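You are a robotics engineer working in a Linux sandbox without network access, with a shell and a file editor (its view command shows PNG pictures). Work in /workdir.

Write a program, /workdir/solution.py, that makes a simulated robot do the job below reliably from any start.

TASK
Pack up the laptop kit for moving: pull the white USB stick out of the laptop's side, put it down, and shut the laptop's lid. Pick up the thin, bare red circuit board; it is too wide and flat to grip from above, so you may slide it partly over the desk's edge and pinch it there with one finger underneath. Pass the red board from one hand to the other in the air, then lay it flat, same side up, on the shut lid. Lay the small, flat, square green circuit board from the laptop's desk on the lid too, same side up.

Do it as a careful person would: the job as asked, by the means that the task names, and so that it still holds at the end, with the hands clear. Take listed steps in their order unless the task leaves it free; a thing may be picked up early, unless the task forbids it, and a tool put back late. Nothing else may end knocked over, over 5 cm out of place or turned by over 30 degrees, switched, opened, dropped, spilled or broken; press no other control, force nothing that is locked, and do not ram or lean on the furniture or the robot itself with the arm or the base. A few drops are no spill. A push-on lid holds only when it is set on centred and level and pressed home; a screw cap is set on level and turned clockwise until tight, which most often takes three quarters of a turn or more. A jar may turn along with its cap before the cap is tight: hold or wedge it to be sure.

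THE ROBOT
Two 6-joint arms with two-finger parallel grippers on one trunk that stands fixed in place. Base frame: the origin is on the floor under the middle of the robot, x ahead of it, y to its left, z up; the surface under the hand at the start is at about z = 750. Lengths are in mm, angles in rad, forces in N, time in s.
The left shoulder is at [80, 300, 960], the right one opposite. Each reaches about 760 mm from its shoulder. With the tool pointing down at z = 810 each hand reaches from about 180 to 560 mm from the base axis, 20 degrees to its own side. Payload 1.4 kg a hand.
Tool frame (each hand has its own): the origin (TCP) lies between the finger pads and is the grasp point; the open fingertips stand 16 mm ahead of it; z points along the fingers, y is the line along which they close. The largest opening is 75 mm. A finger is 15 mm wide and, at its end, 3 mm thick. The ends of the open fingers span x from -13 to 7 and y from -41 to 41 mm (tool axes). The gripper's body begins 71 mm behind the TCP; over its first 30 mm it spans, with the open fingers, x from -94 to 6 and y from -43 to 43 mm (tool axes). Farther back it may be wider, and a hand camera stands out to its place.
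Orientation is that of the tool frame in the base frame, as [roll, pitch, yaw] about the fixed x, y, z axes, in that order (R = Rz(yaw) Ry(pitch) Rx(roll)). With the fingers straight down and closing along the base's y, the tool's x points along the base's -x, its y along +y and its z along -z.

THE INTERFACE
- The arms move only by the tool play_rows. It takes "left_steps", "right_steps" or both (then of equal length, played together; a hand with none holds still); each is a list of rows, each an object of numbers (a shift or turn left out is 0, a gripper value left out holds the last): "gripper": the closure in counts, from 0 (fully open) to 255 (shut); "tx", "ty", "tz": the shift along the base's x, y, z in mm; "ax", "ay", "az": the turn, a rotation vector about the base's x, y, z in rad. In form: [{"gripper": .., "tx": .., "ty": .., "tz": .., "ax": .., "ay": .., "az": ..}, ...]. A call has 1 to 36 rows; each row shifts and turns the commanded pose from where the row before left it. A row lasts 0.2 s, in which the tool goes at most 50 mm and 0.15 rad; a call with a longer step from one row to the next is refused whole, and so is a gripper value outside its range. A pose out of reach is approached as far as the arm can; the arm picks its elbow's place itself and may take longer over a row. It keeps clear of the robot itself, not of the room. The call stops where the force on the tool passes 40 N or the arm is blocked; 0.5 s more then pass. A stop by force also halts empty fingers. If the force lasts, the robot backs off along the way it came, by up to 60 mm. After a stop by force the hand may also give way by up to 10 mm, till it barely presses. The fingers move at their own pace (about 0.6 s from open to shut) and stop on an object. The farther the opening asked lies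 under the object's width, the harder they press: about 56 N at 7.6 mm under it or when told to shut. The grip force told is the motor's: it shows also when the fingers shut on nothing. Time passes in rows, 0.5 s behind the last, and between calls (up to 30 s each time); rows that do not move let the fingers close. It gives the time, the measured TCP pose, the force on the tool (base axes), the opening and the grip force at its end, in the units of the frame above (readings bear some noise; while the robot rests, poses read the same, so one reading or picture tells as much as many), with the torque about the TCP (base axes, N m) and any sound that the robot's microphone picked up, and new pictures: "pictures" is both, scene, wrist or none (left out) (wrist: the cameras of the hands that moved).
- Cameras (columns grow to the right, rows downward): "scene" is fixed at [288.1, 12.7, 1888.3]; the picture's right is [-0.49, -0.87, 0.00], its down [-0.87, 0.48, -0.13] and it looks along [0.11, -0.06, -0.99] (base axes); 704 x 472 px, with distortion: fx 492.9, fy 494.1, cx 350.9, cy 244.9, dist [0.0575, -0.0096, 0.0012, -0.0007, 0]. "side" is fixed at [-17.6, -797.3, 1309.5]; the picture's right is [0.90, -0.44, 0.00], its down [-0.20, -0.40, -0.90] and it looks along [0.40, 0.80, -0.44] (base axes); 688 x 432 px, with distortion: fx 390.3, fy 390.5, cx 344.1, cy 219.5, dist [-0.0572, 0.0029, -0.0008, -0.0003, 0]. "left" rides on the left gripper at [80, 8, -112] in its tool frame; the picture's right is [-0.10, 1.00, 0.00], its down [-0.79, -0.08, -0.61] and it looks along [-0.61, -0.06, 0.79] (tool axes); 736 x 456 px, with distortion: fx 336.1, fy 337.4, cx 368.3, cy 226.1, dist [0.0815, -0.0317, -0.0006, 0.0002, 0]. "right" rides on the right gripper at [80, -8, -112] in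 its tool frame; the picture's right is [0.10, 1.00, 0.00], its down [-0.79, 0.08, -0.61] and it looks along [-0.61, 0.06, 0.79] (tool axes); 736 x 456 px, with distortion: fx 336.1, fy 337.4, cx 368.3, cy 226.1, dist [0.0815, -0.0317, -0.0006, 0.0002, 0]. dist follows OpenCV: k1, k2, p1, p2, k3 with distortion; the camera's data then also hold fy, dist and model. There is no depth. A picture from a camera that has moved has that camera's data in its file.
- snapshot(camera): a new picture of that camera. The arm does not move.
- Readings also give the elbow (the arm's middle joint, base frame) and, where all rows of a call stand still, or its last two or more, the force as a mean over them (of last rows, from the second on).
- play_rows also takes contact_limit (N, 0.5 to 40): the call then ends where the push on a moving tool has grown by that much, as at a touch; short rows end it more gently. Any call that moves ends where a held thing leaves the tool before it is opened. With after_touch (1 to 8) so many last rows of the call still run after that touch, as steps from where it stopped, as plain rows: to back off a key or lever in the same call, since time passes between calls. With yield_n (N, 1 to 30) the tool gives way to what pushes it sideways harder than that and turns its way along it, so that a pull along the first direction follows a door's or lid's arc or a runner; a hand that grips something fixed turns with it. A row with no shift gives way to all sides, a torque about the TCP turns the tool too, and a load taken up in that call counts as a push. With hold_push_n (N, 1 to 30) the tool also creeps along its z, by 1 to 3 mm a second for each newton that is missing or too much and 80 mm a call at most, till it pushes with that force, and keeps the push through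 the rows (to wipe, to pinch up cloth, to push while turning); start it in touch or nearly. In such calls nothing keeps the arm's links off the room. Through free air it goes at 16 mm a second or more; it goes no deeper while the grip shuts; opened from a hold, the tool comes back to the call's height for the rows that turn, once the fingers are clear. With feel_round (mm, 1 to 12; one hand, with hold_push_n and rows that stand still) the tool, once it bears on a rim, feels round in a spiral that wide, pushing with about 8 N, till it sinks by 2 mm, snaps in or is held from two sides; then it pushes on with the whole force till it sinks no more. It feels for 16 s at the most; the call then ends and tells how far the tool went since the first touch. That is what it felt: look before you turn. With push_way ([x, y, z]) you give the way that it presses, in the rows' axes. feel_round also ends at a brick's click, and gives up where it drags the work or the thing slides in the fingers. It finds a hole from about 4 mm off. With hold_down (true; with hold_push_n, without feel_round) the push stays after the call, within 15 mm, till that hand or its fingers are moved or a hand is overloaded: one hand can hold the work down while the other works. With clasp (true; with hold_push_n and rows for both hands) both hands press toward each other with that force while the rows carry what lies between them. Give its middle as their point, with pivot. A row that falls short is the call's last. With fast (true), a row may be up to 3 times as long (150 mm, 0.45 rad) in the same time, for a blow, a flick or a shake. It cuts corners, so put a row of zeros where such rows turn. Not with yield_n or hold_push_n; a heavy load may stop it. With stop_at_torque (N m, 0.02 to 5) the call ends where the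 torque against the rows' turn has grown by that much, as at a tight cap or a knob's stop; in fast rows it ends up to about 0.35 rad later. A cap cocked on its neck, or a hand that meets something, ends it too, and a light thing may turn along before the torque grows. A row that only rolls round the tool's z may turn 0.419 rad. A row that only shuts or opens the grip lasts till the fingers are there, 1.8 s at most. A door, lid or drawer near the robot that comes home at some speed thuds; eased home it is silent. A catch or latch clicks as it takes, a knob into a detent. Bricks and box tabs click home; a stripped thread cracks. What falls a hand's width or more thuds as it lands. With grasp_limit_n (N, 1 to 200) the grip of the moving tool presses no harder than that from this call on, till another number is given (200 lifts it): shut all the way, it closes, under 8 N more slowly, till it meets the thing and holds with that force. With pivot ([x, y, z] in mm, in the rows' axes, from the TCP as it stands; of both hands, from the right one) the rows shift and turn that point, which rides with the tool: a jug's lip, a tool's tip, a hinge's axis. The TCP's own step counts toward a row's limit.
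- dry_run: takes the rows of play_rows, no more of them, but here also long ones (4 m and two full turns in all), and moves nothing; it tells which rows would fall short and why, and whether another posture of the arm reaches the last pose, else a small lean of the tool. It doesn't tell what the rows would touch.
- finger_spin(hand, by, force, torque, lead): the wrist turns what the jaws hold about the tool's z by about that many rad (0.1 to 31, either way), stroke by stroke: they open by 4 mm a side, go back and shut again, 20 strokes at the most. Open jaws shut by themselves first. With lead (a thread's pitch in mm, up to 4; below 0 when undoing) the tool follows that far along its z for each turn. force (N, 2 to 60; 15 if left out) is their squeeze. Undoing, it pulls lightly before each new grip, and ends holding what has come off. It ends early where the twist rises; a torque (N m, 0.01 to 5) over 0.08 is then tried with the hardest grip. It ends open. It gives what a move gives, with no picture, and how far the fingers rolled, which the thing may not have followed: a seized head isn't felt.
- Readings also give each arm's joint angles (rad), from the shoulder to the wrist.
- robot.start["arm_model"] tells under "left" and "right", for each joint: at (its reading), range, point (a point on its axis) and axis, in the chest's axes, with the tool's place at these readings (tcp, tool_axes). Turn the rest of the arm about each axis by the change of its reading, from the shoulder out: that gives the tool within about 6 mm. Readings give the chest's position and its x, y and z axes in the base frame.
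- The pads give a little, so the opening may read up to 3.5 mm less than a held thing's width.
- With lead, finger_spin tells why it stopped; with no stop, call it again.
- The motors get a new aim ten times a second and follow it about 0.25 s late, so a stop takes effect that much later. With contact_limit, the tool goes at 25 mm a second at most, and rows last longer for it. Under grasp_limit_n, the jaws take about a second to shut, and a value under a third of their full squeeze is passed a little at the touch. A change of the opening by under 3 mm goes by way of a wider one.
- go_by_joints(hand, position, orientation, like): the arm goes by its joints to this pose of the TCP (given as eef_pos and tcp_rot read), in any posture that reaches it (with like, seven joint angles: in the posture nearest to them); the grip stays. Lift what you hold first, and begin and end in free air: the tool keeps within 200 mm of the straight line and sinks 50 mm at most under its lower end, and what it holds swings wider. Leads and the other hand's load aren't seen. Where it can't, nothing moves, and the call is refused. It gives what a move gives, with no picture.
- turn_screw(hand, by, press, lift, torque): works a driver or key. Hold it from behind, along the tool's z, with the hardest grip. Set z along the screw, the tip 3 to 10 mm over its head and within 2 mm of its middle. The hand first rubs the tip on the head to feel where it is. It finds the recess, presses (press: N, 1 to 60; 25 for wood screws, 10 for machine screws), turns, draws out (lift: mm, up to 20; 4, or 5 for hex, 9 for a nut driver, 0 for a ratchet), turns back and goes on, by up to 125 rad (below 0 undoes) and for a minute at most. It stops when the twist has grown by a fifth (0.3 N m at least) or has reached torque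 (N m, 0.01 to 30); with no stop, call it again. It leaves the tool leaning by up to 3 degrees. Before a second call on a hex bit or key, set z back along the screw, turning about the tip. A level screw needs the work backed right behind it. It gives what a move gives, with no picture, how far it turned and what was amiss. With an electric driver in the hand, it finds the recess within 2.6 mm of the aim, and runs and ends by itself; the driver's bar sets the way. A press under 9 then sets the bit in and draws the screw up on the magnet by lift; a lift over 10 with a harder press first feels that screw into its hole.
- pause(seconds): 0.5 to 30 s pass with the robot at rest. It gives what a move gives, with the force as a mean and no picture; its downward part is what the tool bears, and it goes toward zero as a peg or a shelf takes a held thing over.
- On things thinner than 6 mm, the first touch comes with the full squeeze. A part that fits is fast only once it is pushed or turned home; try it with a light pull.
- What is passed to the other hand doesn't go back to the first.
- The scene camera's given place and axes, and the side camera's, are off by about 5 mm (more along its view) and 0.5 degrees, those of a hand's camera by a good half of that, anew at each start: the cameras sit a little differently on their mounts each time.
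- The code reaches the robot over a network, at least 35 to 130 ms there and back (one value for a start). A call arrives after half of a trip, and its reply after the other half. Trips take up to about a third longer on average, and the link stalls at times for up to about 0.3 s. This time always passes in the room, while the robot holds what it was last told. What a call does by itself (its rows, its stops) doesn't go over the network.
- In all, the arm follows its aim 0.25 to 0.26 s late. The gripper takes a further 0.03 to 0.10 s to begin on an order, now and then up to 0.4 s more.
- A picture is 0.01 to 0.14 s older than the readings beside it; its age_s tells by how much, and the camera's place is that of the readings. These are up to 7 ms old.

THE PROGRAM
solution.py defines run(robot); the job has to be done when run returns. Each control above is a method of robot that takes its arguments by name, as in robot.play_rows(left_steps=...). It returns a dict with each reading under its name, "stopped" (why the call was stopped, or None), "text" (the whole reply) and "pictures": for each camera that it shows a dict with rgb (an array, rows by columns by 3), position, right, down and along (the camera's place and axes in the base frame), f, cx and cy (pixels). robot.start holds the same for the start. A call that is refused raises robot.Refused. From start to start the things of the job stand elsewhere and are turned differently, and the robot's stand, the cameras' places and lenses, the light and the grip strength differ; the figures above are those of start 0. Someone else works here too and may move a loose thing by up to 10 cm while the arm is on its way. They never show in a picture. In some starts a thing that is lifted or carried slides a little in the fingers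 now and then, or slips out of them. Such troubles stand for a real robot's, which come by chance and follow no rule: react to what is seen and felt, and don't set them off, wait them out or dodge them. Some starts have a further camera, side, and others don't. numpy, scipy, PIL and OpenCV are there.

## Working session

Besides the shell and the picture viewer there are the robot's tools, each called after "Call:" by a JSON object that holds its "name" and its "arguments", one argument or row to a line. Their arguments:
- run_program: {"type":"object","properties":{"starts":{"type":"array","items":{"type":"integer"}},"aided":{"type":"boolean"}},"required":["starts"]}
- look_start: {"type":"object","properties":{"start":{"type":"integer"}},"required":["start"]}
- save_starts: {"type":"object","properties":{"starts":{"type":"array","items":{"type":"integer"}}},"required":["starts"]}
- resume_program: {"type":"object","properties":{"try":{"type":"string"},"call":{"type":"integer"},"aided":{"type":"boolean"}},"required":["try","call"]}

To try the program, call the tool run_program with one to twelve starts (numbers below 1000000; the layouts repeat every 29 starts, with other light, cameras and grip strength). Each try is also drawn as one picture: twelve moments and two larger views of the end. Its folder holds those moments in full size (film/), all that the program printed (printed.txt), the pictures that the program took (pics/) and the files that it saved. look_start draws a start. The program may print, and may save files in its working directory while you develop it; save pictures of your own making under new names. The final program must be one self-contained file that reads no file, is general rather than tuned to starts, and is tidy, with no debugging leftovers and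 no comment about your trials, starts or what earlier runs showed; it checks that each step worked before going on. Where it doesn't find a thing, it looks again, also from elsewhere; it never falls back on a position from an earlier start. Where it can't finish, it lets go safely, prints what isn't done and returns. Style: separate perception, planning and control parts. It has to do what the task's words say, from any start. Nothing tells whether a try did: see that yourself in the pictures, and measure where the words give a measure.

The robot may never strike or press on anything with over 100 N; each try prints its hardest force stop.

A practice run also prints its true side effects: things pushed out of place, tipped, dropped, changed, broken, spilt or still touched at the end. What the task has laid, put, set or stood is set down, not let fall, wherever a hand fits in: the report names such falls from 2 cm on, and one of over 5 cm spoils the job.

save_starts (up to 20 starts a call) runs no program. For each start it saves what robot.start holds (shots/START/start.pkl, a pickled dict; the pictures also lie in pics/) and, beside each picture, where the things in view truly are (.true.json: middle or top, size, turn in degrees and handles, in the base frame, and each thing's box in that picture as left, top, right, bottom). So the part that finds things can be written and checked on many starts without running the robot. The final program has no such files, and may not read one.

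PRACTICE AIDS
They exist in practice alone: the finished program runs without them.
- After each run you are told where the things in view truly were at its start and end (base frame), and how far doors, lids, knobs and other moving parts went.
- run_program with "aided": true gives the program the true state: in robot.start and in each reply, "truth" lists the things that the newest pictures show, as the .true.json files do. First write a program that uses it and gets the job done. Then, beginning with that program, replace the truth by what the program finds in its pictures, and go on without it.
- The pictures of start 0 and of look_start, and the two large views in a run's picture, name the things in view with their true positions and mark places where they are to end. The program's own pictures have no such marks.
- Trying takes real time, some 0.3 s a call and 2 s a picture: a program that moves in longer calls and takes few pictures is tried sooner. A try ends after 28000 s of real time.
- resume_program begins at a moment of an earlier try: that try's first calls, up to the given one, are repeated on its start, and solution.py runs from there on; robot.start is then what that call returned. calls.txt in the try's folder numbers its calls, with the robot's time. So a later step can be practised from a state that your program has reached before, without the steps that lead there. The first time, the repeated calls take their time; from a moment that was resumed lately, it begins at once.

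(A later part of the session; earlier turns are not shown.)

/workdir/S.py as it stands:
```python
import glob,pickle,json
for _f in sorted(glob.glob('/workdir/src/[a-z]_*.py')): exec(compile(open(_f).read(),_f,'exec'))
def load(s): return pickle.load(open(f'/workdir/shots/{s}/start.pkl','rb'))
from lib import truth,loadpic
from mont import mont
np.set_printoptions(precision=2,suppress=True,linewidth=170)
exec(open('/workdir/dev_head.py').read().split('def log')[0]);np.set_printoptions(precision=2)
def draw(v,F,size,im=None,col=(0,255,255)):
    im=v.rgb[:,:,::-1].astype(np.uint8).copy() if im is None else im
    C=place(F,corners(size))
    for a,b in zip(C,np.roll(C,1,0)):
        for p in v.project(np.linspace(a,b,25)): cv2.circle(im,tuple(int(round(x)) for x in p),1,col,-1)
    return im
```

```bash
cd /workdir && cat src/f_control.py src/g_look.py
```

```text
# ======================================================================
# Control
# ======================================================================

FRICTION_LAG = np.radians([0.09, 0.55, 0.44, 0.2, 0.3, 0.22])
ROW_LIMIT = 36
GRIP_FORCE = 35.0


def thinned(poses, step):
    """Poses along a path, one for each row, starting and ending gently."""
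    changes = np.array([difference(a, b) for a, b in zip(poses, poses[1:])])
    lengths = np.maximum(np.linalg.norm(changes[:, :3], axis=1), 290 * np.linalg.norm(changes[:, 3:], axis=1))
    marks = np.r_[0, np.cumsum(lengths + 1e-9)]
    for count in itertools.count(1):
        ranks = np.arange(count)
        paces = np.minimum(0.4 + 0.3 * np.minimum(ranks, ranks[::-1]), 1.0)
        if paces.sum() * step >= marks[-1]:
            break
    places = np.interp(np.cumsum(paces) / paces.sum() * marks[-1], marks, np.arange(len(marks)))
    before = np.minimum(places.astype(int), len(changes) - 1)
    return [nudged(poses[k], changes[k] * (at - k)) for k, at in zip(before, places)]


class Arm:
    """Moves one arm in true poses, making up for its errors and its joints' friction."""

    def __init__(self, robot, side):
        self.robot, self.side = robot, side
        self.model = ArmModel(robot.start, side)
        self.body = Body(self.model, side)
        self.partner, self.held, self.in_hand = None, None, None
        self.note(robot.start)
        self.forget_aim()

    def note(self, reply):
        self.reply = reply
        self.readings = np.array(reply[self.side + "_joint angles"], float)[JOINTS]
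        self.gap = reply[self.side + "_finger_gap"]
        self.body.set_gap(self.gap)

    def forget_aim(self):
        """Take the arm's command to lie where the arm is, as it does after a stop."""
        self.aim, self.command = self.readings.copy(), self.readings.copy()
        self.heading, self.trim, self.command_known = np.zeros(6), np.zeros(6), False

    def fix_command(self):
        """In free air, put the command at a known place."""
        if not self.command_known:
            here, readings = self.model.read_pose(self.readings), self.readings
            self.note(self.robot.go_by_joints(
                hand=self.side, position=here[:3, 3].tolist(), like=np.insert(readings, 2, 0).tolist(),
                orientation=Rotation.from_matrix(here[:3, :3]).as_euler("xyz").tolist()))
            self.aim, self.command, self.command_known = readings.copy(), readings.copy(), True

    def joints(self):
        return self.model.true_joints(self.readings)

    def aimed_joints(self):
        return self.model.true_joints(self.aim)

    def tool(self):
        return self.model.tool(self.joints())

    def aimed_tool(self):
        return self.model.tool(self.aimed_joints())

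    def load_frame(self):
        return self.tool() @ self.in_hand

    def balls(self):
        return self.body.balls(self.joints())

    def play(self, rows, **options):
        for first in range(0, len(rows), ROW_LIMIT):
            self.note(self.robot.play_rows(**{self.side + "_steps": rows[first:first + ROW_LIMIT]}, **options))
            self.partner.note(self.reply)
            if self.reply["stopped"] or "out of reach" in self.reply["text"]:
                self.forget_aim()
                raise Trouble(f"the {self.side} hand was stopped: {self.reply['stopped'] or 'out of reach'}")

    def play_commands(self, commands, step, **options):
        start = self.model.read_pose(self.command)
        poses = [start] + thinned([start] + [self.model.read_pose(c) for c in commands], step)
        self.command = commands[-1]
        self.play([dict(zip(("tx", "ty", "tz", "ax", "ay", "az"), difference(a, b).tolist()))
                   for a, b in zip(poses, poses[1:])], **options)

    def follow(self, path, step=36.0, **options):
        """Go through postures, each joint's command leading it by what its friction holds back."""
        commands = []
        for joints in path:
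            aim = self.model.readings_for(joints)
            self.heading = np.clip(self.heading + (aim - self.aim) / 0.001, -1, 1)
            self.aim = aim
            commands.append(aim + FRICTION_LAG * self.heading + self.trim)
        self.play_commands(commands, step, **options)

    def miss(self):
        """How far the tool is from its aim."""
        return difference(self.tool(), self.aimed_tool())

    def settle(self, tolerance=1.5):
        """In free air, approach the aim anew until the tool is there."""
        for _ in range(5):
            if np.linalg.norm(self.miss()[:3]) < tolerance:
                return
            error = np.clip(self.aim - self.readings, -0.02, 0.02)
            self.trim += 0.25 * error
            self.heading = np.clip(self.heading + error / 0.008, -1, 1)
            self.play_commands([self.aim + FRICTION_LAG * self.heading + self.trim], 30.0)

    def check_arrival(self):
        if np.linalg.norm(self.miss()[:3]) > 8:
            raise Trouble(f"something holds the {self.side} hand back")

    def glide(self, *targets, step=20.0, **options):
        """Take the tool through poses along straight lines."""
        path = straight_line(self.model, self.aimed_joints(), targets, min(step, 8.0))
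        if path is None:
            raise Trouble(f"the {self.side} hand cannot reach its place")
        self.follow(path, step, **options)

    def ease_to(self, target):
        """Glide to a pose, a little higher if the fingertips drag on the desk and lag behind."""
        for lift in (0, 1.3, 2.6):
            self.glide(shifted(target, lift * Z), step=5)
            if np.linalg.norm(self.miss()[:2]) < 4:
                return

    def press_along(self, shift):
        """Come down on what lies below, and draw it along under a light push."""
        count = int(np.linalg.norm(shift) / 6) + 1
        rows = [{}] * 14 + [{"tx": shift[0] / count, "ty": shift[1] / count}] * count
        self.play(rows, hold_push_n=4, push_way=[0, 0, -1])
        self.forget_aim()

    def route_to(self, target, boxes):
        """Postures that take the tool to a pose, clear of the boxes and the other arm, or None."""
        self.fix_command()
        goal = posture_for(self.model, target)
        if goal is None:
            return None
        return find_route(self.body, self.aimed_joints(), goal, boxes, self.partner.balls())

    def travel(self, target, boxes):
        route = self.route_to(target, boxes)
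        if route is None:
            raise Trouble(f"there is no clear way for the {self.side} hand")
        self.follow(route)

    def set_gap(self, gap):
        self.play([{"gripper": float(np.clip(255 * (1 - gap / FULL_GAP), 0, 255))}], grasp_limit_n=GRIP_FORCE)

    def grip(self, name, width):
        """Close the fingers on a thing of this width, and check that they hold it."""
        self.set_gap(width - 10)
        self.held = (name, width)
        self.check_hold()

    def holds(self):
        return self.held is not None and max(self.held[1] - 5, 2) < self.gap < self.held[1] + 3

    def check_hold(self):
        if not self.holds():
            raise Trouble(f"the {self.side} hand does not hold the {self.held[0]}")

    def release(self, gap=FULL_GAP):
        self.held, self.body.load = None, np.zeros((0, 4))
        self.set_gap(gap)

    def look(self):
        """The hand camera's view, without the hand's own parts."""
        self.play([{}], pictures="wrist")
        tool, fingers, roots = self.tool(), self.body.fingers[:, :3], finger_balls(FULL_GAP)[:, :3]
        view = View(self.reply["pictures"][self.side], tool @ self.model.mount)
        roots = roots[roots[:, 2] == roots[:, 2].min()]
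        for part in (fingers[fingers[:, 1] > 0], fingers[fingers[:, 1] < 0], np.vstack([roots, roots - 35 * Z])):
            view.hide(place(tool, part))
        return view


# ======================================================================
# Looking about
# ======================================================================

# Places for the left hand from which its camera sees the keyboard: the tool's offset from
# the keyboard's middle, its roll, and its lean about x and y. The right hand mirrors them.
KEYBOARD_VIEWS = [(-140, 230, 100, 0.7, -0.8, 0.0), (-80, 80, 120, 1.1, -0.5, -0.8),
                  (-80, 120, 90, 0.4, 0.6, -0.6), (-20, 150, 100, -0.6, -0.7, 0.0),
                  (-20, 220, 80, -0.9, -0.7, -0.6), (-140, 120, 100, -1.8, 0.5, -0.4),
                  (-30, 120, 90, 1.4, -0.6, 0.2)]
# Places for the right hand from which its camera sees the desk's right part, and further ones,
# which take in the lid too: the tool's x and y, its heading and its forward lean.
DESK_VIEWS = [(250, -340, 0, 0), (335, -340, 0, 0), (400, -340, 0, 0.15)]
FURTHER_VIEWS = [(340, -150, 0.9, 0.45), (410, -200, 1.3, 0.45), (320, -470, 0.4, 0), (320, -230, -0.4, 0)]
# The part of the desk that is searched for the boards: its middle, and its reach from there.
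SEARCH_MIDDLE, SEARCH_REACH = (365, -305), (165, 305)
LEVEL_KEYBOARD = [20, 20, 1e-3, 1e-3, 1e-3, 0.1]


class Lookout:
    """Moves the cameras about and keeps the record of the desk up to date."""

    def __init__(self, robot, left, right):
        self.robot, self.left, self.right = robot, left, right
        self.desk = Desk(flat_pose(470, 0, NOMINAL_DESK + DECK_HEIGHT, 0))

    def park(self, arm):
        target = pose((330, 330 * SIDE_SIGN[arm.side], self.desk.height() + 150), DOWN)
        if abs(difference(arm.tool(), target) / np.repeat([10, 0.1], 3)).max() > 1:
            arm.travel(target, self.desk.everything())

    def fixed_view(self, camera):
        return View(self.robot.snapshot(camera=camera)["pictures"][camera])

    def find_laptop(self):
        for camera in ("scene", "side", "left", "right"):
            if camera in self.robot.start["pictures"]:
                outline = find_keyboard(self.fixed_view(camera), self.desk.keyboard, (200, 250), 0.5, LEVEL_KEYBOARD)
                if outline is not None:
                    return outline.frame
        raise Trouble("the laptop's keyboard is not seen")

    def tour_keyboard(self, arm):
        """The hand camera's views of the keyboard, each with the joints' readings."""
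        sign, shots = SIDE_SIGN[arm.side], []
        arm.set_gap(FULL_GAP)
        for x, y, z, roll, lean_x, lean_y in KEYBOARD_VIEWS:
            axes = turn((sign * lean_x, lean_y, 0)) @ turn(sign * roll * Z) @ DOWN
            route = arm.route_to(pose(self.desk.keyboard[:3, 3] + (x, sign * y, z), axes), self.desk.everything())
            if route is not None:
                arm.follow(route)
                shots.append((arm.look(), arm.readings))
        self.park(arm)
        return shots

    def sight_fingers(self, arm, views, calibration):
        """Give the calibration the fingertips as the hand's camera sees them."""
        view = View(self.robot.start["pictures"][arm.side], arm.model.mount)
        brightest = finger_silhouette(views + [view])
        for tip in (FINGERTIP, FINGERTIP * [1, -1, 1]):
            pixel = find_fingertip(brightest, view.project(tip))
            if pixel is not None:
                calibration.add_fingertip(arm.side, tip, view.bearings(pixel)[0])

    def calibrate(self):
        """Find where the laptop truly is, and with it the errors of both arms."""
        desk, arms = self.desk, (self.left, self.right)
        desk.keyboard = self.find_laptop()
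        shots = {arm: self.tour_keyboard(arm) for arm in arms}
        calibration = Calibration({arm.side: arm.model for arm in arms}, desk.keyboard)
        for arm in arms:
            self.sight_fingers(arm, [view for view, _ in shots[arm]], calibration)
        for reach, yaw_range, freedom in (((60, 60), 0.15, [20, 20, 20, 0.1, 0.1, 0.1]),
                                          ((9, 9), 0.0, [4, 4, 4, 0.015, 0.015, 0.015])):
            calibration.sightings = []
            for arm in arms:
                for view, readings in shots[arm]:
                    view.frame = arm.model.tool(arm.model.true_joints(readings)) @ arm.model.mount
                    outline = find_keyboard(view, calibration.keyboard, reach, yaw_range, freedom)
                    if outline is not None:
                        calibration.add_keyboard(arm.side, readings, outline.rays)
            calibration.fit_without_strays()
        if min(calibration.count(arm.side) for arm in arms) < 4:
            raise Trouble("the hands' cameras did not see the keyboard well enough")
        desk.keyboard = calibration.keyboard

    def find_stick(self):
        """The stick's frame, in its port or on the desk beside the laptop."""
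        arm, desk = self.left, self.desk
        arm.set_gap(FULL_GAP)
        for out, height in ((10, 45), (50, 70), (-20, 90)):
            arm.travel(shifted(stick_grip(desk.at_port(out)), height * Z), desk.everything())
            stick = find_stick(arm.look(), desk.at_port(30), (45, 90), 0.5)
            if stick is not None:
                return stick
        raise Trouble("the white stick is not seen")

    def keyboard_shows(self):
        return find_keyboard(self.fixed_view("scene"), self.desk.keyboard, (30, 30), 0.05, LEVEL_KEYBOARD) is not None

    def spot_board(self, view, colour):
        """The outline of a board that lies flat on the desk or on the lid, or None."""
        desk = self.desk
        for level, reach, on_lid in ((desk.on_desk(*SEARCH_MIDDLE), SEARCH_REACH, False),
                                     (desk.on_lid(), (125, 180), True)):
            outline = find_board(view, colour, level, reach)
            if outline is not None and (desk.inside_lid(outline.frame[:3, 3]) > 0) == on_lid:
                return outline
        return None

    def survey(self, *wanted):
        """Find the boards, the desk's edge and the bare places on the desk's right part."""
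        arm, desk = self.right, self.desk
        views, outlines = [], {}
        arm.set_gap(FULL_GAP)
        for x, y, heading, lean in DESK_VIEWS + FURTHER_VIEWS:
            axes = turn(heading * Z) @ turn(-lean * Y) @ DOWN
            arm.travel(pose((x, y, desk.height() + 205), axes), desk.everything())
            views.append(arm.look())
            for colour in BOARD_SIZES:
                outline = self.spot_board(views[-1], colour)
                if outline is not None and outline.outweighs(outlines.get(colour)):
                    outlines[colour], desk.boards[colour] = outline, outline.frame
            if desk.edge is None:
                front = desk.keyboard[0, 3] + DECK_FRONT
                desk.edge = find_desk_edge(views[-1], desk.height(), (175, front - 30), (-560, -150))
            missing = [f"the {colour} board" for colour in wanted if colour not in outlines]
            missing += ["the desk's edge"] * (desk.edge is None)
            if len(views) >= len(DESK_VIEWS) and not missing:
                self.map_desk(views)
                return views
        raise Trouble(f"{missing[0]} is not seen")

    def map_desk(self, views):
        points = grid_points(np.arange(180, 640, 4.0), np.arange(-660, -60, 4.0)) + self.desk.height() * Z
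        self.desk.map_things(points, *find_clutter(views, points))

    def glimpse(self, colour):
        """Find roughly where a board is, even if it leans on something; whether it is seen."""
        views, plane = self.survey(), shifted(self.desk.on_desk(*SEARCH_MIDDLE), 9 * Z)
        rough, fit = max((search_board(view, colour, plane, SEARCH_REACH) for view in views), key=lambda found: found[1])
        if fit > LEAST_FIT:
            self.desk.boards[colour] = rough
            self.map_desk(views)
        return fit > LEAST_FIT

    def still_there(self, colour):
        """Whether the scene camera shows a board where it was last seen."""
        return search_board(self.fixed_view("scene"), colour, self.desk.boards[colour], (20, 20))[1] > LEAST_FIT

    def check_board(self, arm, colour, expected):
        """Measure from close by a board that should lie in this frame."""
        outline = find_board(arm.look(), colour, expected, (30, 30))
        if outline is None:
            raise Trouble(f"the {colour} board is not where it should be")
        self.desk.boards[colour] = aligned(outline.frame, expected)
        return self.desk.boards[colour]
```

```bash
cd /workdir && cat src/h_job.py; cat dry.py; cat mc.py
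```

```text
# ======================================================================
# The job
# ======================================================================

ATTEMPTS = 8
STICK_OUT = 45.0
# A board is slid this lightly, so that it does not catch in the gap between two desks.
SKIM = 5.0


class Job:
    """The steps. Each one checks its result, and can be begun anew from wherever things stand."""

    def __init__(self, robot):
        self.robot = robot
        self.left, self.right = Arm(robot, "left"), Arm(robot, "right")
        self.left.partner, self.right.partner = self.right, self.left
        self.lookout = Lookout(robot, self.left, self.right)
        self.desk = self.lookout.desk
        self.offers, self.pinched = [], False

    def unplug_stick(self):
        arm, desk = self.left, self.desk
        stick = self.lookout.find_stick()
        if desk.drawn_out(stick) < STICK_OUT / 2:
            grip, outward = stick_grip(stick), desk.keyboard[:3, 1]
            arm.set_gap(STICK[1] + 22)
            arm.glide(shifted(grip, 22 * Z))
            arm.settle()
            arm.glide(grip, step=8)
            arm.grip("white stick", STICK[1])
            for pull in (20, 32, 44, 56):
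                arm.glide(shifted(grip, pull * outward), step=4)
                if difference(grip, arm.tool())[:3] @ outward > 18:
                    break
            else:
                raise Trouble("the stick does not come out")
            arm.glide(shifted(grip, STICK_OUT * outward), step=6)
            self.set_down(arm)
            if desk.drawn_out(self.lookout.find_stick()) < STICK_OUT / 2:
                raise Trouble("the stick is still at its port")

    def shut_lid(self):
        arm, desk = self.left, self.desk
        arm.set_gap(0)
        (beside, behind), arc = plan_lid(arm.body, desk)
        arm.travel(beside, desk.everything())
        arm.glide(behind)
        desk.lid_angles = np.linspace(0, LID_STOP, 7)
        arm.glide(*arc[:-2], step=12)
        arm.glide(*arc[-2:], shifted(arc[-1], -13 * Z), step=5)
        ajar = self.height_above_support(arm)
        arm.glide(shifted(arc[-1], 60 * Z))
        if abs(ajar) > 6:
            raise Trouble("the fingers did not come to rest on a shut lid")
        desk.lid_angles = [0.0]
        self.lookout.park(arm)
        if self.lookout.keyboard_shows():
            desk.lid_angles = np.linspace(0, LID_STOP, 7)
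            raise Trouble("the lid is still open")

    def pass_red(self):
        """Take up the red board with the right hand and give it to the left."""
        if not self.pinched:
            self.lookout.survey("red", "green")
            self.slide_red()
            self.pinch_red()
        self.hand_over()

    def slide_red(self):
        arm, desk = self.right, self.desk
        goal = plan_pinch(arm.body, desk, [desk.overhanging(y) for y in (-425, -410, -440, -395, -455)]).board
        slide = plan_slide(arm.body, desk, goal)
        if clearance(slide.swept(), desk.board_boxes("red")) < 12:
            spot = free_spot(desk, slide.swept())
            self.pick_up(arm, "green")
            self.put_down(arm, "green", [spot])
        board = self.take(arm, "red", slide.grip, slide.boards[0])
        if desk.inside_lid(board[:3, 3]) > 0:
            self.carry(arm, "red", slide.grip.tool(goal))
        else:
            arm.glide(*[shifted(tool, SKIM * Z) for tool in Slide(slide.grip, board, goal).tools], step=10)
        arm.settle()
        arm.check_arrival()
        self.set_down(arm, opening=False)
        arm.check_hold()
        self.let_go(arm)
        self.lookout.check_board(arm, "red", goal)

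    def pinch_red(self):
        arm, desk = self.right, self.desk
        if not 5 < desk.inside_edge(desk.boards["red"][:3, 3]) < 22:
            raise Trouble("the red board does not overhang as it should")
        pinch = plan_pinch(arm.body, desk, [desk.boards["red"]])
        arm.set_gap(PINCH_GAP)
        arm.travel(pinch.before, desk.everything())
        arm.settle()
        arm.glide(pinch.around, step=10)
        arm.glide(shifted(pinch.around, 4 * Z), step=10)
        arm.grip("red board", BOARD_THICKNESS)
        self.note_load(arm, "red", pinch.in_hand)
        arm.glide(pinch.lifted, pinch.over_desk, step=12)
        arm.check_hold()
        self.pinched = True

    def hand_over(self):
        giver, taker, desk = self.right, self.left, self.desk
        self.offers.append(plan_handover(giver.body, taker.body, desk, giver.aimed_tool(), giver.in_hand, self.offers))
        self.carry(giver, "red", self.offers[-1])
        taker.set_gap(FULL_GAP)
        grip = self.taking_grip((0, 2))
        taker.travel(grip.tool(giver.load_frame()) @ pose(-50 * Z), desk.everything())
        outline = find_board(taker.look(), "red", giver.load_frame(), (30, 30), IN_THE_AIR)
        giver.check_hold()
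        if outline is None:
            raise Trouble("the left hand does not see the red board")
        board = aligned(outline.frame, giver.load_frame())
        self.note_load(giver, "red", inverse(giver.tool()) @ board)
        grip = self.taking_grip([grip.quarters])
        self.close_on(taker, "red", grip, board)
        giver.check_hold()
        giver.release(30)
        self.pinched = False
        giver.glide(giver.aimed_tool() @ pose(-50 * Z), step=12)

    def taking_grip(self, ways_round):
        giver = self.right
        balls = giver.body.opened(30).balls(giver.joints())[:-len(giver.body.load)]
        grip, _ = plan_taking(self.left.body, self.desk, giver.load_frame(), balls, giver.tool(), ways_round)
        if grip is None:
            raise Trouble("there is no room for the left hand to take the board")
        return grip

    def lay_board(self, arm, colour):
        """Lay a board on the hand's own half of the lid."""
        desk, sign = self.desk, SIDE_SIGN[arm.side]
        if not arm.holds() and not self.pinched:
            self.lookout.park(self.left)
            self.lookout.survey(colour)
            if desk.is_laid(colour):
                return
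            if colour == "green" or desk.inside_lid(desk.boards[colour][:3, 3]) > 0:
                self.lookout.park(arm.partner)
                self.pick_up(arm, colour)
        if not arm.holds():
            self.pass_red()
        self.put_down(arm, colour, [desk.on_lid(x, sign * y) for y in (55, 100, 15) for x in (-15, -45)])
        if not desk.is_laid(colour):
            raise Trouble(f"the {colour} board does not lie on the lid")

    def finish(self):
        """Take the hands away, and see that both boards have stayed on the lid."""
        for arm, colour in ((self.left, "red"), (self.right, "green")):
            self.park_hands()
            if colour not in self.desk.boards or not (self.desk.is_laid(colour) and self.lookout.still_there(colour)):
                self.lay_board(arm, colour)
                self.park_hands()

    def pull_clear(self, colour):
        """Draw a board away from what it leans on or lies against, so that it can be gripped."""
        arm, desk = self.right, self.desk
        if self.lookout.glimpse(colour) and desk.is_hemmed_in(colour):
            start, end = plan_pull(arm.body, desk, colour)
            arm.set_gap(0)
            arm.travel(shifted(start, 45 * Z), desk.everything())
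            arm.glide(shifted(start, 28 * Z))
            arm.settle()
            arm.press_along(difference(start, end)[:2])
            arm.glide(shifted(arm.tool(), 50 * Z), step=12)

    def park_hands(self):
        for arm in (self.left, self.right):
            self.lookout.park(arm)

    def take(self, arm, colour, grip, expected):
        """Go to a board that lies in about this frame, measure it and grip it."""
        arm.set_gap(FULL_GAP)
        arm.travel(shifted(grip.tool(expected), 38 * Z), self.desk.everything())
        board = self.lookout.check_board(arm, colour, expected)
        change = difference(expected, board)
        if np.linalg.norm(change[:3]) > 15 or abs(change[5]) > 0.2:
            raise Trouble(f"the {colour} board has moved")
        self.close_on(arm, colour, grip, board)
        return board

    def close_on(self, arm, colour, grip, board):
        first, *others, last = grip.approach(board)
        if grip.opening < FULL_GAP:
            arm.set_gap(grip.opening)
        arm.glide(first)
        arm.settle()
        for tool in others:
            arm.ease_to(tool)
        arm.glide(last, step=5)
        arm.grip(f"{colour} board", grip.width)
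        self.note_load(arm, colour, inverse(grip.on_board))

    def note_load(self, arm, colour, in_hand):
        arm.in_hand, arm.body.load = in_hand, board_balls(colour, in_hand)
        self.desk.boards.pop(colour, None)

    def pick_up(self, arm, colour):
        self.take(arm, colour, plan_pick(arm.body, self.desk, colour), self.desk.boards[colour])

    def carry(self, arm, colour, target):
        arm.glide(*low_line(arm.body.hand(), arm.aimed_tool(), target, self.desk.below(colour)), step=16)
        arm.check_hold()

    def put_down(self, arm, colour, places):
        board = plan_lay(arm.body, self.desk, colour, arm.in_hand, arm.aimed_tool(), places)
        self.carry(arm, colour, shifted(board @ inverse(arm.in_hand), 14 * Z))
        self.set_down(arm)
        self.lookout.check_board(arm, colour, board)

    def height_above_support(self, arm, tool=None):
        """How far the fingers and their load are above the desk or the lid."""
        balls = moved_balls(arm.tool() if tool is None else tool, arm.body.hand())
        return (balls[:, 2] - balls[:, 3] - self.desk.support_under(balls[:, :3])).min()

    def set_down(self, arm, opening=True):
        """Lower what a hand holds until it or the fingers bear on what is below."""
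        tool = arm.aimed_tool()
        arm.glide(shifted(tool, -(self.height_above_support(arm, tool) + 2) * Z), step=5)
        if opening:
            self.let_go(arm)

    def let_go(self, arm):
        arm.release(min(arm.gap + 18, FULL_GAP))
        tool = arm.aimed_tool()
        arm.glide(tool @ pose(-12 * Z), step=6)
        arm.glide(tool @ pose(-40 * Z))
        arm.set_gap(FULL_GAP)

    def recover(self, keep_pinch):
        """Bring the hands back to their parking places; a pinched board may be kept for another attempt."""
        self.pinched = self.pinched and self.right.holds()
        for arm in (self.left, self.right):
            if arm is self.right and self.pinched and keep_pinch:
                continue
            try:
                if arm.holds() and not (arm is self.left and self.pinched):
                    self.set_down(arm, opening=False)
                if clearance(arm.balls(), self.desk.everything(), arm.partner.balls()) < 25:
                    self.let_go(arm)
                arm.release()
                self.lookout.park(arm)
            except (Trouble, self.robot.Refused) as trouble:
                print(f"The {arm.side} hand stays where it is: {trouble}.")
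        self.pinched = self.pinched and keep_pinch

    def attempt(self, step, colour=None):
        """Try a step until it works. After every second failure its board is looked at afresh."""
        for failures in range(ATTEMPTS):
            try:
                if colour and failures and failures % 2 == 0:
                    self.pull_clear(colour)
                step()
                return True
            except (Trouble, self.robot.Refused) as trouble:
                print(f"Trouble: {trouble}.")
                self.recover(keep_pinch=failures % 2 == 0)
        return False


def run(robot):
    job = Job(robot)
    steps = [("find the laptop", job.lookout.calibrate, None),
             ("unplug the white stick and put it down", job.unplug_stick, None),
             ("shut the lid", job.shut_lid, None),
             ("pick up the red board and pass it to the other hand", job.pass_red, "red"),
             ("lay the red board on the lid", lambda: job.lay_board(job.left, "red"), "red"),
             ("lay the green board on the lid", lambda: job.lay_board(job.right, "green"), "green"),
             ("take the hands away", job.finish, None)]
    for done, (_, step, colour) in enumerate(steps):
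        if not job.attempt(step, colour):
            print("Not done: " + "; ".join(name for name, _, _ in steps[done:]) + ".")
            return
    print("The laptop kit is packed.")
"""Runs the job against an ideal robot with true places, to find planning errors."""
import sys,time,traceback,os
from S import *
import S
def dry(s,red=None,green=None,rng=None):
    st=load(s);T=truth(s)
    class R:
        start=st;Refused=KeyError
    job=Job(R());desk=job.desk;c=np.array(T['laptop']['centre'],float)
    world={}
    if rng is not None:
        for a in(job.left,job.right):
            e=rng.normal(0,float(os.environ.get('ERR',.6)),18)*ERROR_SPREAD;a.model.set_errors(e)
    for col,n,o in(('red','bare circuit board',red),('green','control board',green)):
        t=T[n];x,y,yaw=o or (*t['centre'][:2],t['yaw']);world[col]=flat_pose(x,y,754.6,np.radians(yaw))
    notes=[];rows=[0]
    def play(self,r,**o): self.readings=self.aim.copy();rows[0]+=len(r)
    def set_gap(self,g):
        self.gap=g;self.body.set_gap(g)
    def grip(self,name,w): self.set_gap(w-.5);self.held=(name,w)
    rel=Arm._release=getattr(Arm,'_release',Arm.release)
    def release(self,gap=75):
        if self.held and 'board' in self.held[0] and not self.partner.held:
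            F=self.tool()@self.in_hand;world[self.held[0].split()[0]]=flat_pose(*F[:2,3],float(desk.support_under(F[:3,3]))+4.6,yaw_of(F))
        if self.held and 'stick' in self.held[0]: world['out']=45
        rel(self,gap)
    fol=Arm._follow=getattr(Arm,'_follow',Arm.follow)
    worst={}
    def follow(self,path,*a,**k):
        name=[f.name for f in traceback.extract_stack()[:-1] if f.name not in('glide','travel')][-1]
        for q in path:
            b=self.body.balls(q)
            rd=clearance(moved_balls(self.model.read_pose(self.model.readings_for(q)),np.vstack([self.body.palm,self.body.fingers])),[CROSSBAR])
            if rd<1: raise Trouble('READ-SPACE BLOCK %.1f in %s'%(rd,name))
            for key,v in(('read',rd),('bar',clearance(b,[CROSSBAR,POST])),('joint',joint_room(self.model,q)*100),('arm',clearance(b,[],self.partner.balls()) if not self.partner.held else 99)):
                if v<worst.get(key,(1e9,))[0]: worst[key]=(round(v),name)
        fol(self,path,*a,**k)
    Arm.play=play;Arm.set_gap=set_gap;Arm.grip=grip;Arm.release=release;Arm.fix_command=lambda s:None;Arm.follow=follow;Arm.look=lambda s:None
    L=job.lookout
    desk.keyboard=flat_pose(c[0]+10.6,c[1]+11.6,772.5,np.radians(3.48))
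    def calibrate():
        for a in(job.left,job.right):
            n=len(L.tour_keyboard(a))
            if n<7: notes.append('views %d'%n)
    def fs():
        job.left.set_gap(75);job.left.travel(shifted(stick_grip(desk.at_port(10)),45*Z),desk.everything());return desk.at_port(world.get('out',0))@pose((0,-3,0))
    def survey(*a):
        job.right.set_gap(75)
        for x,y,h,l in DESK_VIEWS+FURTHER_VIEWS*(s%3==0): job.right.travel(pose((x,y,955),turn(h*Z)@turn(-l*Y)@DOWN),desk.everything())
        desk.boards.update({k:world[k] for k in BOARD_SIZES});desk.edge=flat_pose(c[0]-229,-350,750,0)
        P=grid_points(np.arange(180,640,4.),np.arange(-660,-60,4.))+750*Z
        cov=Box(c+(36,-447,-20),c+(156,-377,20)).distance(P)<0
        lead=cdist(P.reshape(-1,3)[:,:2],np.linspace(c[:2]+(-23,-193),c[:2]+(75,-357),60)).min(1).reshape(P.shape[:2])<4
        for b in desk.board_boxes()+desk.laptop(): cov|=b.distance(P)<2
        desk.map_things(P,~cov&~lead,cov|lead)
    def check_board(arm,col,exp): desk.boards[col]=aligned(world[col],exp);return desk.boards[col]
    has=job.height_above_support;job.height_above_support=lambda a,t=None: 0 if t is None else has(a,t)
    L.still_there=lambda c:True;L.find_stick=fs;L.survey=survey;L.check_board=check_board;L.keyboard_shows=lambda:False
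    class O: pass
    def fb(v,col,pl,*a): o=O();o.frame=pl;return o
    S.find_board=fb
    bo=globals().setdefault('_bo',best_of)
    def best(options,score,what):
        sc=[]
        def s2(o): sc.append(score(o));return sc[-1]
        try: return bo(options,s2,what)
        finally: notes.append('%s %.2g/%d'%(' '.join(w for w in what.split() if w not in('the','board')),max(sc),np.argmax(sc)))
    S.best_of=best
    pt=globals().setdefault('_pt',plan_taking)
    tg=job.taking_grip
    def tg2(b):
        g=tg(b);notes.append('take %s q%d'%(job.right.load_frame()[:3,3].round(),g.quarters));return g
    job.taking_grip=tg2
    t=time.process_time()
    try:
        for f in(calibrate,job.unplug_stick,job.shut_lid,job.pass_red,lambda:job.lay_board(job.left,'red'),lambda:job.lay_board(job.right,'green'),job.finish): f()
        res='ok'
    except Trouble as e:
        res='FAIL %s @%s'%(e,'/'.join(f.name for f in traceback.extract_tb(sys.exc_info()[2])[1:]))
    if rng is None or res!='ok' or os.environ.get('ALL'): print(s,red,green,res,'%.0fs'%(time.process_time()-t),rows[0],'; '.join(notes),worst,flush=True)
    return res
if __name__=='__main__':
    for s in map(int,sys.argv[1:]): dry(s)
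from dry import *
def case(k):
    rng=np.random.default_rng(k);s=k%29;T=truth(s);c=np.array(T['laptop']['centre'],float)
    while 1:
        B={}
        mv=rng.integers(2)
        for i,(col,n) in enumerate((('red','bare circuit board'),('green','control board'))):
            x,y=T[n]['centre'][:2];yaw=T[n]['yaw']
            if i==mv: r=rng.uniform(40,100);a=rng.uniform(0,6.28);x+=r*np.cos(a);y+=r*np.sin(a);yaw+=rng.uniform(-25,25)
            B[col]=(round(x),round(y),round(yaw))
        F={col:flat_pose(x,y,754.6,np.radians(w)) for col,(x,y,w) in B.items()}
        P={col:board_balls(col,f) for col,f in F.items()}
        obst=[Box(c+(36,-447,-20),c+(156,-377,20)),Box((-130,-180,-20),(130,200,20),flat_pose(*c,.061))]
        lead=np.c_[np.linspace(c[:2]+(-23,-193),c[:2]+(75,-357),30),np.full(30,753),np.full(30,3)]
        col=('red','green')[mv];o=('green','red')[mv]
        if clearance(P[col],obst+[board_box(o,F[o])],lead)>8 and clearance(P[o],[board_box(col,F[col])])>5 and P[col][:,0].min()>c[0]-229-8: break
    return dry(s,B['red'],B['green'],rng)
if __name__=='__main__':
    ks=range(int(sys.argv[1]),int(sys.argv[2])) if len(sys.argv)==3 else map(int,sys.argv[1].split(','))
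    n=0
    for k in ks:
        if case(k)!='ok': print('   case',k,flush=True);n+=1
    print('failed',n)
```

```bash
cd /workdir && cat src/b_see.py; cat dev_head.py; cat x8.py
```

```text
# ======================================================================
# Perception
# ======================================================================

class View:
    """A picture, the best known pose of its camera, and the pixels that show the room."""

    def __init__(self, picture, frame=None):
        self.rgb = np.asarray(picture["rgb"])[:, :, :3].astype(np.float32)
        self.lens = np.array([[picture["f"], 0, picture["cx"]],
                              [0, picture.get("fy", picture["f"]), picture["cy"]], [0, 0, 1.0]])
        self.distortion = np.array(picture.get("dist", np.zeros(5)), float)
        self.frame = self.given_frame(picture) if frame is None else frame
        self.clear = np.ones(self.rgb.shape[:2], np.float32)

    @staticmethod
    def given_frame(picture):
        left, _, right = np.linalg.svd(np.array([picture[k] for k in ("right", "down", "along")]).T)
        return pose(picture["position"], left @ right)

    def project(self, points):
        """The pixels of points; those outside the lens's field go far off the picture."""
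        local = place(inverse(self.frame), points)
        depth = np.maximum(local[..., 2], 1e-3)
        x, y = local[..., 0] / depth, local[..., 1] / depth
        k1, k2, p1, p2, k3 = self.distortion
        r2 = np.minimum(x * x + y * y, 2.0)
        gain = 1 + r2 * (k1 + r2 * (k2 + r2 * k3))
        u = x * gain + 2 * p1 * x * y + p2 * (r2 + 2 * x * x)
        v = y * gain + p1 * (r2 + 2 * y * y) + 2 * p2 * x * y
        pixels = np.stack([u, v], -1) * np.diag(self.lens)[:2] + self.lens[:2, 2]
        return np.where((r2 < 2.0)[..., None], pixels, -1e4)

    def bearings(self, pixels):
        """Unit rays through pixels, in the camera's own frame."""
        flat = cv2.undistortPointsIter(np.asarray(pixels, float).reshape(-1, 1, 2), self.lens,
                                       self.distortion, None, None, (3, 20, 1e-8)).reshape(-1, 2)
        return unit(np.c_[flat, np.ones(len(flat))])

    def pixels_per_mm(self, point):
        return self.lens[0, 0] / np.linalg.norm(point - self.frame[:3, 3])

    def hide(self, points):
        """Mark the pixels that show the hull of some points."""
        pixels = self.project(points)
        hull = cv2.convexHull(pixels[pixels.min(1) > -1000].astype(np.int32))
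        cv2.fillConvexPoly(self.clear, hull, 0.0)
        cv2.polylines(self.clear, [hull], True, 0.0, 13)

    @staticmethod
    def sample(image, pixels):
        pixels = pixels.astype(np.float32)
        return cv2.remap(image, pixels[..., 0], pixels[..., 1], cv2.INTER_LINEAR)

    def colours(self):
        """Smoothed red, green and blue, with the colour cast of the light taken out."""
        smooth = cv2.GaussianBlur(self.rgb, (0, 0), 0.8)
        pixels = smooth[::4, ::4].reshape(-1, 3)
        pixels = pixels[(pixels.max(1) < 250) & (pixels.min(1) > 20)]
        level = pixels.mean(1)
        tints = pixels / level[:, None]
        white = np.median(tints, 0)
        pale = (np.ptp(tints / white, axis=1) < 0.12) & (level > 90)
        if pale.sum() > 300:
            white = np.median(tints[pale & (level >= np.percentile(level[pale], 60))], 0)
        return cv2.split(smooth * (white.mean() / white).astype(np.float32))


def ramp(value, low, high):
    return np.clip((value - low) / (high - low), 0, 1)


def redness(view):
    red, green, blue = view.colours()
    return ramp((red - np.maximum(green, blue)) / (red + 20), 0.08, 0.22)


def greenness(view):
    red, green, blue = view.colours()
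    return ramp(green - red, 6, 18) * ramp(green - blue, -18, -6)


def keyboard_blue(view):
    red, green, blue = view.colours()
    return ramp(blue - red, 10, 22) * ramp(green / (blue + 1), 0.42, 0.55) * ramp(green, 45, 70)


def paleness(view, around):
    """How much lighter than the desk round a level frame each pixel is."""
    light = sum(view.colours())
    pixels = view.project(place(around, grid_points(*[np.arange(-60, 61, 5.0)] * 2)))
    seen = view.sample(light, pixels)[view.sample(view.clear, pixels) > 0.99]
    if not len(seen):
        return 0 * light
    return ramp(light / np.median(seen[seen >= 0.55 * seen.max()]), 0.9, 1.15).astype(np.float32)


def search_rectangle(view, likeness, size, plane, reach, yaws, step=2.0):
    """The place in a plane where a rectangle of this likeness fits best, and how well (0 to 1).

    The search covers +-reach round the plane's origin.
    """
    border = 8.0
    half = int((np.hypot(*size) / 2 + border) / step) + 1
    counts = [int(r / step) for r in reach]
    grid = grid_points(*[np.arange(-n - half, n + half + 1) * step for n in counts])
    pixels = view.project(place(plane, grid))
    seen = view.sample(view.clear, pixels)
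    like = view.sample(likeness, pixels) * seen
    u, v = np.mgrid[-half:half + 1, -half:half + 1] * step
    best = (plane, -1.0)
    for yaw in yaws:
        out = np.maximum(abs(u * np.cos(yaw) + v * np.sin(yaw)) - size[0] / 2,
                         abs(v * np.cos(yaw) - u * np.sin(yaw)) - size[1] / 2)
        inside, ring = out < 0, (out >= 0) & (out < border)
        kernel = ((inside * 1.0 - ring) / inside.sum()).astype(np.float32)
        fit = cv2.matchTemplate(like - 0.25 * seen, kernel, cv2.TM_CCORR)
        i, j = np.unravel_index(fit.argmax(), fit.shape)
        if fit[i, j] > best[1]:
            best = (plane @ flat_pose((i - counts[0]) * step, (j - counts[1]) * step, 0, yaw), fit[i, j])
    return best


def edge_points(view, start, end, outward, span, likeness=None, count=24):
    """Pixels of the edge that runs within span pixels of a line between two points.

    With a likeness the edge is where that falls off outward, else where the colour changes most.
    """
    along = start + np.linspace(0.05, 0.95, count)[:, None] * (end - start)
    middle = view.project(along)
    tangent = view.project(along + 0.01 * (end - start)) - middle
    normal = tangent[:, ::-1] * [1, -1] / (np.linalg.norm(tangent, axis=1, keepdims=True) + 1e-9)
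    normal *= np.sign(((view.project(along + outward) - middle) * normal).sum(1))[:, None]
    offsets = np.arange(-span - 1.5, span + 1.6, 0.5)
    pixels = middle[:, None] + normal[:, None] * offsets[None, :, None]
    sideways = normal[:, None, ::-1] * [1, -1]
    image = view.rgb if likeness is None else likeness
    profile = np.mean([view.sample(image, pixels + k * sideways) for k in (-2, -1, 0, 1, 2)], 0)
    if likeness is None:
        slope = np.linalg.norm(profile[:, 4:] - profile[:, :-4], axis=2) / 120
    else:
        slope = cv2.blur(profile, (9, 1))
        slope = 3 * (slope[:, :-4] - slope[:, 4:])
    seen = cv2.erode(view.sample(view.clear, pixels), np.ones((1, 9)))[:, 2:-2] > 0.99
    slope = np.where(seen, slope, 0)
    rows, peak = np.arange(count), slope[:, 1:-1].argmax(1) + 1
    before, top, after = (slope[rows, peak + k] for k in (-1, 0, 1))
    good = (top > 0.2) & (top >= np.maximum(before, after)) & (np.minimum(before, after) > 0)
    fine = 0.25 * (before - after) / np.minimum(before - 2 * top + after, -1e-6)
    return (middle + normal * (offsets[peak + 2] + fine)[:, None])[good]


def outline_rays(view, frame, size, span, likeness=None):
    """For each side of a rectangle, the camera's rays to its edge."""
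    points = corners(size)
    rays = []
    for start, end in zip(points, np.roll(points, -1, 0)):
        pixels = edge_points(view, place(frame, start), place(frame, end),
                             frame[:3, :3] @ unit(start + end), span, likeness)
        rays.append(view.bearings(pixels) if len(pixels) else np.zeros((0, 3)))
    return rays


def outline_misses(in_camera, size, rays):
    """For each side, the angles by which its rays miss a rectangle (positive outside)."""
    points = place(in_camera, corners(size))
    normals = unit(np.cross(points, np.roll(points, -1, 0)))
    return [side @ normal for side, normal in zip(rays, normals)]


class Outline:
    """A rectangle fitted to its edges in one picture."""

    def __init__(self, view, likeness, size, guess, freedom, spans=(10, 5)):
        """freedom holds how far each of the six numbers of the pose may lie from the guess."""
        self.size, self.frame, self.rays = size, guess, []
        focal, to_camera, change = view.lens[0, 0], inverse(view.frame), np.zeros(6)

        def misses(change):
            frame = to_camera @ nudged(guess, change * freedom)
            return np.concatenate(outline_misses(frame, size, self.rays)) * focal

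        for span, image in [(span, likeness) for span in spans] + [(3, None), (2, None)]:
            self.rays = outline_rays(view, self.frame, size, span, image)
            scale = 0.2 * span
            change = least_squares(lambda c: np.r_[scale * np.arcsinh(misses(c) / scale), 0.7 * c],
                                   change, loss="soft_l1", f_scale=scale, max_nfev=15).x
            self.frame = nudged(guess, change * freedom)
        self.in_camera = to_camera @ self.frame
        self.rays = [side[abs(miss) * focal < 0.9] for side, miss
                     in zip(self.rays, outline_misses(self.in_camera, size, self.rays))]
        self.support = np.array([len(side) for side in self.rays])

    def sides_seen(self, points=6):
        return int((self.support >= points).sum())

    def outweighs(self, earlier):
        """Whether to believe this outline rather than an earlier one of the same thing."""
        return (earlier is None or self.support.sum() >= earlier.support.sum()
                or np.linalg.norm(self.frame[:3, 3] - earlier.frame[:3, 3]) > 15)


def find_keyboard(view, guess, reach, yaw_range, freedom):
    """The keyboard's outline near a guess, or None."""
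    likeness = keyboard_blue(view)
    yaws = np.arange(-yaw_range, yaw_range + 0.01, 0.05)
    rough, fit = search_rectangle(view, likeness, KEYBOARD, guess, reach, yaws, 3.0)
    if fit < 0.12:
        return None
    outline = Outline(view, likeness, KEYBOARD, rough, np.array(freedom), (25, 14, 6))
    return outline if outline.sides_seen(4) >= 3 else None


def finger_silhouette(views):
    """Where the open fingers are in a hand camera: they alone stay dark in all its pictures."""
    return cv2.GaussianBlur(np.max([view.rgb.max(2) for view in views], 0), (0, 0), 0.5)


def find_fingertip(brightest, near):
    """The pixel of the end of a finger that points up in the picture, or None."""
    zoom, half = 4, 24
    left, top = np.round(near).astype(int) - half
    patch = cv2.resize(brightest[top:top + 2 * half + 12, left:left + 2 * half], None,
                       fx=zoom, fy=zoom, interpolation=cv2.INTER_CUBIC)
    dark = np.percentile(patch, 4)
    level = np.percentile(patch, 60)
    for _ in range(2):
        _, labels = cv2.connectedComponents((patch < (dark + level) / 2).astype(np.uint8))
        at_foot = labels[-1][labels[-1] > 0]
        if not len(at_foot):
            return None
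        rows, columns = np.nonzero(labels == np.bincount(at_foot).argmax())
        first = rows.min()
        if first < 4 * zoom or level < dark + 30:
            return None
        middle = columns[rows < first + 3 * zoom].mean()
        level = np.median(patch[first - 4 * zoom:first - 2 * zoom,
                                max(int(middle) - 3 * zoom, 0):int(middle) + 3 * zoom])
    return np.array([left, top]) + (np.array([middle, first]) + 0.5) / zoom - 0.5


def find_stick(view, guess, reach, yaw_range):
    """The frame of the white stick's body near a guess, or None."""
    likeness = paleness(view, guess)
    rough, fit = search_rectangle(view, likeness, STICK, guess, reach,
                                  np.arange(-yaw_range, yaw_range + 0.01, 0.1), 1.0)
    return rough if fit > 0.35 else None


BOARD_LIKENESS = {"red": redness, "green": greenness}
LEAST_FIT = 0.3
ON_A_LEVEL = np.array([4, 4, 0.15, 0.002, 0.002, 0.08])
IN_THE_AIR = np.array([4, 4, 4, 0.05, 0.05, 0.08])


def search_board(view, colour, plane, reach):
    """The place in a plane, within reach of its origin, that looks most like a board, and how much."""
    return search_rectangle(view, BOARD_LIKENESS[colour](view), BOARD_SIZES[colour], plane, reach,
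                            np.radians(range(-90, 90, 5)), 2.5)


def find_board(view, colour, plane, reach, freedom=ON_A_LEVEL):
    """The outline of a board that lies in or near a plane, within reach of its origin, or None."""
    rough, fit = search_board(view, colour, plane, reach)
    if fit < LEAST_FIT:
        return None
    size, likeness = BOARD_SIZES[colour], BOARD_LIKENESS[colour](view)
    scale = view.pixels_per_mm(rough[:3, 3])
    outline = Outline(view, likeness, size, rough, freedom, (max(6 * scale, 4), max(2.5 * scale, 3)))
    return outline if outline.sides_seen() >= 3 and outline.support.sum() >= 40 else None


def find_desk_edge(view, height, x_range, y_range):
    """A frame on the desk's front edge, with x pointing onto the desk, or None.

    The edge is the farthest long straight line across the area at which the colour changes.
    """
    step, middle = 0.5, np.mean(y_range)
    xs, ys = np.arange(*x_range, step), np.arange(*y_range, 4.0)
    lines = []
    for slope in np.arange(-0.15, 0.151, 0.005):
        points = grid_points(xs, ys) + height * Z + (slope * (ys - middle))[:, None] * X
        pixels = view.project(points)
        colours, seen = view.sample(view.rgb, pixels), view.sample(view.clear, pixels) > 0.99
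        seen = seen[6:] & seen[:-6]
        change = np.minimum(np.linalg.norm(colours[6:] - colours[:-6], axis=2), 200) * seen
        covered = (change > 30).sum(1) > np.maximum(0.55 * seen.sum(1), 20)
        lines.append((covered * change.sum(1), slope))
    strength = np.array([line for line, _ in lines])
    found = np.flatnonzero(strength.max(0))
    if not len(found):
        return None
    strength[:, :max(found[-1] - 10, 0)] = 0
    best, at = np.unravel_index(strength.argmax(), strength.shape)
    return flat_pose(xs[at + 3], middle, height, -np.arctan(lines[best][1]))


def find_clutter(views, points):
    """For a grid of points on the desk: which are seen to be bare, and which to be covered."""
    bare, seen = np.zeros((2,) + points.shape[:2], bool)
    for view in views:
        pixels = view.project(points)
        colours = view.sample(cv2.merge(view.colours()), pixels)
        clear = view.sample(view.clear, pixels) > 0.99
        if clear.any():
            light = colours.max(2)
            plain = (light > 0.45 * np.percentile(light[clear], 70)) & (np.ptp(colours, axis=2) < 0.22 * light)
            bare |= clear & plain
            seen |= clear
    return bare, seen & ~bare
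# ---- development tracing (not part of the final program)
import pickle, os, time, sys, traceback
np.set_printoptions(precision=1, suppress=True, linewidth=200)
def log(*a):
    with open('log.txt','a') as f: print(*a, file=f)
class Recorder:
    def __init__(self, robot, replay=None, upto=None):
        self.robot=robot; self.Refused=getattr(robot,'Refused',KeyError); self.calls=[]
        self.replay=[] if replay is None else replay['calls'][:upto]
        self.start=robot.start if replay is None else replay['start']
    def __getattr__(self, name):
        def call(**kw):
            k=len(self.calls)
            if k<len(self.replay):
                n,_,r=self.replay[k]
                assert n==name,(k,n,name)
                if isinstance(r,str): self.calls.append((name,kw,r)); raise self.Refused(r)
            else:
                try: r=getattr(self.robot,name)(**kw)
                except self.Refused as e:
                    self.calls.append((name,kw,str(e))); log('REFUSED',name,e); raise
            self.calls.append((name,kw,r))
            for t in r.get('truth',[]) if r.get('pictures') else []:
                if any(n in t['name'] for n in ('board','stick','laptop lid')):
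                    log('      truth',t['name'],t['centre'],t.get('yaw'),t.get('tilt'),t.get('now',''))
            return r
        return call
def _trace():
    play=Arm.play
    def traced(self,rows,**o):
        try: play(self,rows,**o)
        finally:
            names=[f.name for f in traceback.extract_stack()[:-1] if f.name not in('play_commands','follow','attempt','run','_run','<module>','<lambda>','<dictcomp>')][-3:]
            r=self.reply
            log('#%d'%len(self.robot.calls),'t%.0f'%r['clock'],self.side[0],'/'.join(names),'tool',self.tool()[:3,3],'miss',self.miss()[:3],'F',np.array(r[self.side+'_force']),'gap',self.gap,r['stopped'] or '',r.get('sound') or '')
    Arm.play=traced
    def wrap_(name,show):
        f=globals()[name]
        def g(*a,**k):
            t=time.process_time();r=f(*a,**k);s=show(r,*a,**k)
            if s: log('   ',name,s,'(%.1fs)'%(time.process_time()-t))
            return r
        globals()[name]=g
    def fr(F): return '%s yaw %.1f tilt %.1f'%(F[:3,3],np.degrees(yaw_of(F)),np.degrees(np.arccos(min(1,F[2,2]))))
    wrap_('find_board',lambda r,v,c,p,*a,**k:'%s z%.0f '%(c,p[2,3])+('-' if r is None else fr(r.frame)+' '+str(r.support)))
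    wrap_('find_stick',lambda r,*a:'-' if r is None else fr(r))
    wrap_('find_desk_edge',lambda r,*a:'-' if r is None else fr(r))
    wrap_('plan_pinch',lambda r,*a:'dip %.0f at %s'%(np.degrees(r.dip),r.around[:3,3]))
    wrap_('plan_handover',lambda r,*a:str(r[:3,3])+str(r[:3,2]))
    wrap_('free_spot',lambda r,*a:fr(r))
    wrap_('plan_lay',lambda r,*a:fr(r))
    bo=best_of
    def best(options,score,what):
        sc=[]
        def s2(o): sc.append(score(o)); return sc[-1]
        try: return bo(options,s2,what)
        finally: log('    best_of',what,'%.1f'%max(sc),'n',len(sc),'k',int(np.argmax(sc)))
    globals()['best_of']=best
    fit=Calibration.fit_without_strays
    def fit2(self):
        fit(self); log('    cal',len(self.sightings),len(self.fingertips),self.strays(),fr(self.keyboard))
    Calibration.fit_without_strays=fit2
    mt=Desk.map_things
    def mt2(self,*a):
        mt(self,*a); log('    clutter',[(inverse(b.to_box)[:2,3].round().tolist(),b.half[:2].round().tolist()) for b in self.clutter])
    Desk.map_things=mt2
    rec=Job.recover
    def rec2(self,*a,**k):
        log('!!! TROUBLE',sys.exc_info()[1]); return rec(self,*a,**k)
    Job.recover=rec2
_trace()
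_run=run
REPLAY=None
def run(robot):
    r=Recorder(robot,*( (pickle.load(open(REPLAY[0],'rb')),REPLAY[1]) if REPLAY else ()))
    try: _run(r)
    finally:
        pickle.dump({'start':r.start,'calls':r.calls},open('rec.pkl','wb')); log('cpu',time.process_time())

# fault injection: let the held thing go part of the way through a chosen move
import re
FAULTS = [("right", "red", "hand_over", 0.5), ("left", "red", "put_down", 0.2), ("left", "red", "put_down", 0.35),
          ("left", "red", "put_down", 0.5), ("right", "green", "lay_board", 0.3), ("right", "green", "lay_board", 0.68),
          ("right", "green", "lay_board", 0.78), ("right", "red", "pinch_red", 0.7), ("left", "white", "unplug_stick", 0.8), ("left", "red", "put_down", 0.8)]
_n = int(open('/workdir/fault_counter').read())
try:
    _n = int(re.findall(r'start(\d+)', os.getcwd())[-1])
except Exception:
    open('/workdir/fault_counter', 'w').write(str(_n + 1))
FAULT = [FAULTS[_n % len(FAULTS)]]
_play = Arm.play
def faulty(self, rows, **o):
    names = [f.name for f in traceback.extract_stack()]
    if FAULT and self.held and len(rows) > 4:
        side, thing, where, part = FAULT[0]
        if side == self.side and self.held[0].startswith(thing) and where in names and 'set_down' not in names and (
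                'carry' in names or where == 'pinch_red' or (where == 'unplug_stick' and sum(r.get('ty', 0) for r in rows) > 20)):
            FAULT.clear()
            k = int(len(rows) * part)
            _play(self, rows[:k], **o)
            log('@@@ FAULT', _n, os.getcwd(), side, thing, where, part)
            w = self.held[1]
            _play(self, [{"gripper": float(np.clip(255 * (1 - (w + 25) / FULL_GAP), 0, 255))}, {}, {}])
            _play(self, [{"gripper": float(np.clip(255 * (1 - (w - 10) / FULL_GAP), 0, 255))}], pictures='both')
            self.forget_aim()
            raise Trouble('injected slip')
    _play(self, rows, **o)
Arm.play = faulty
```

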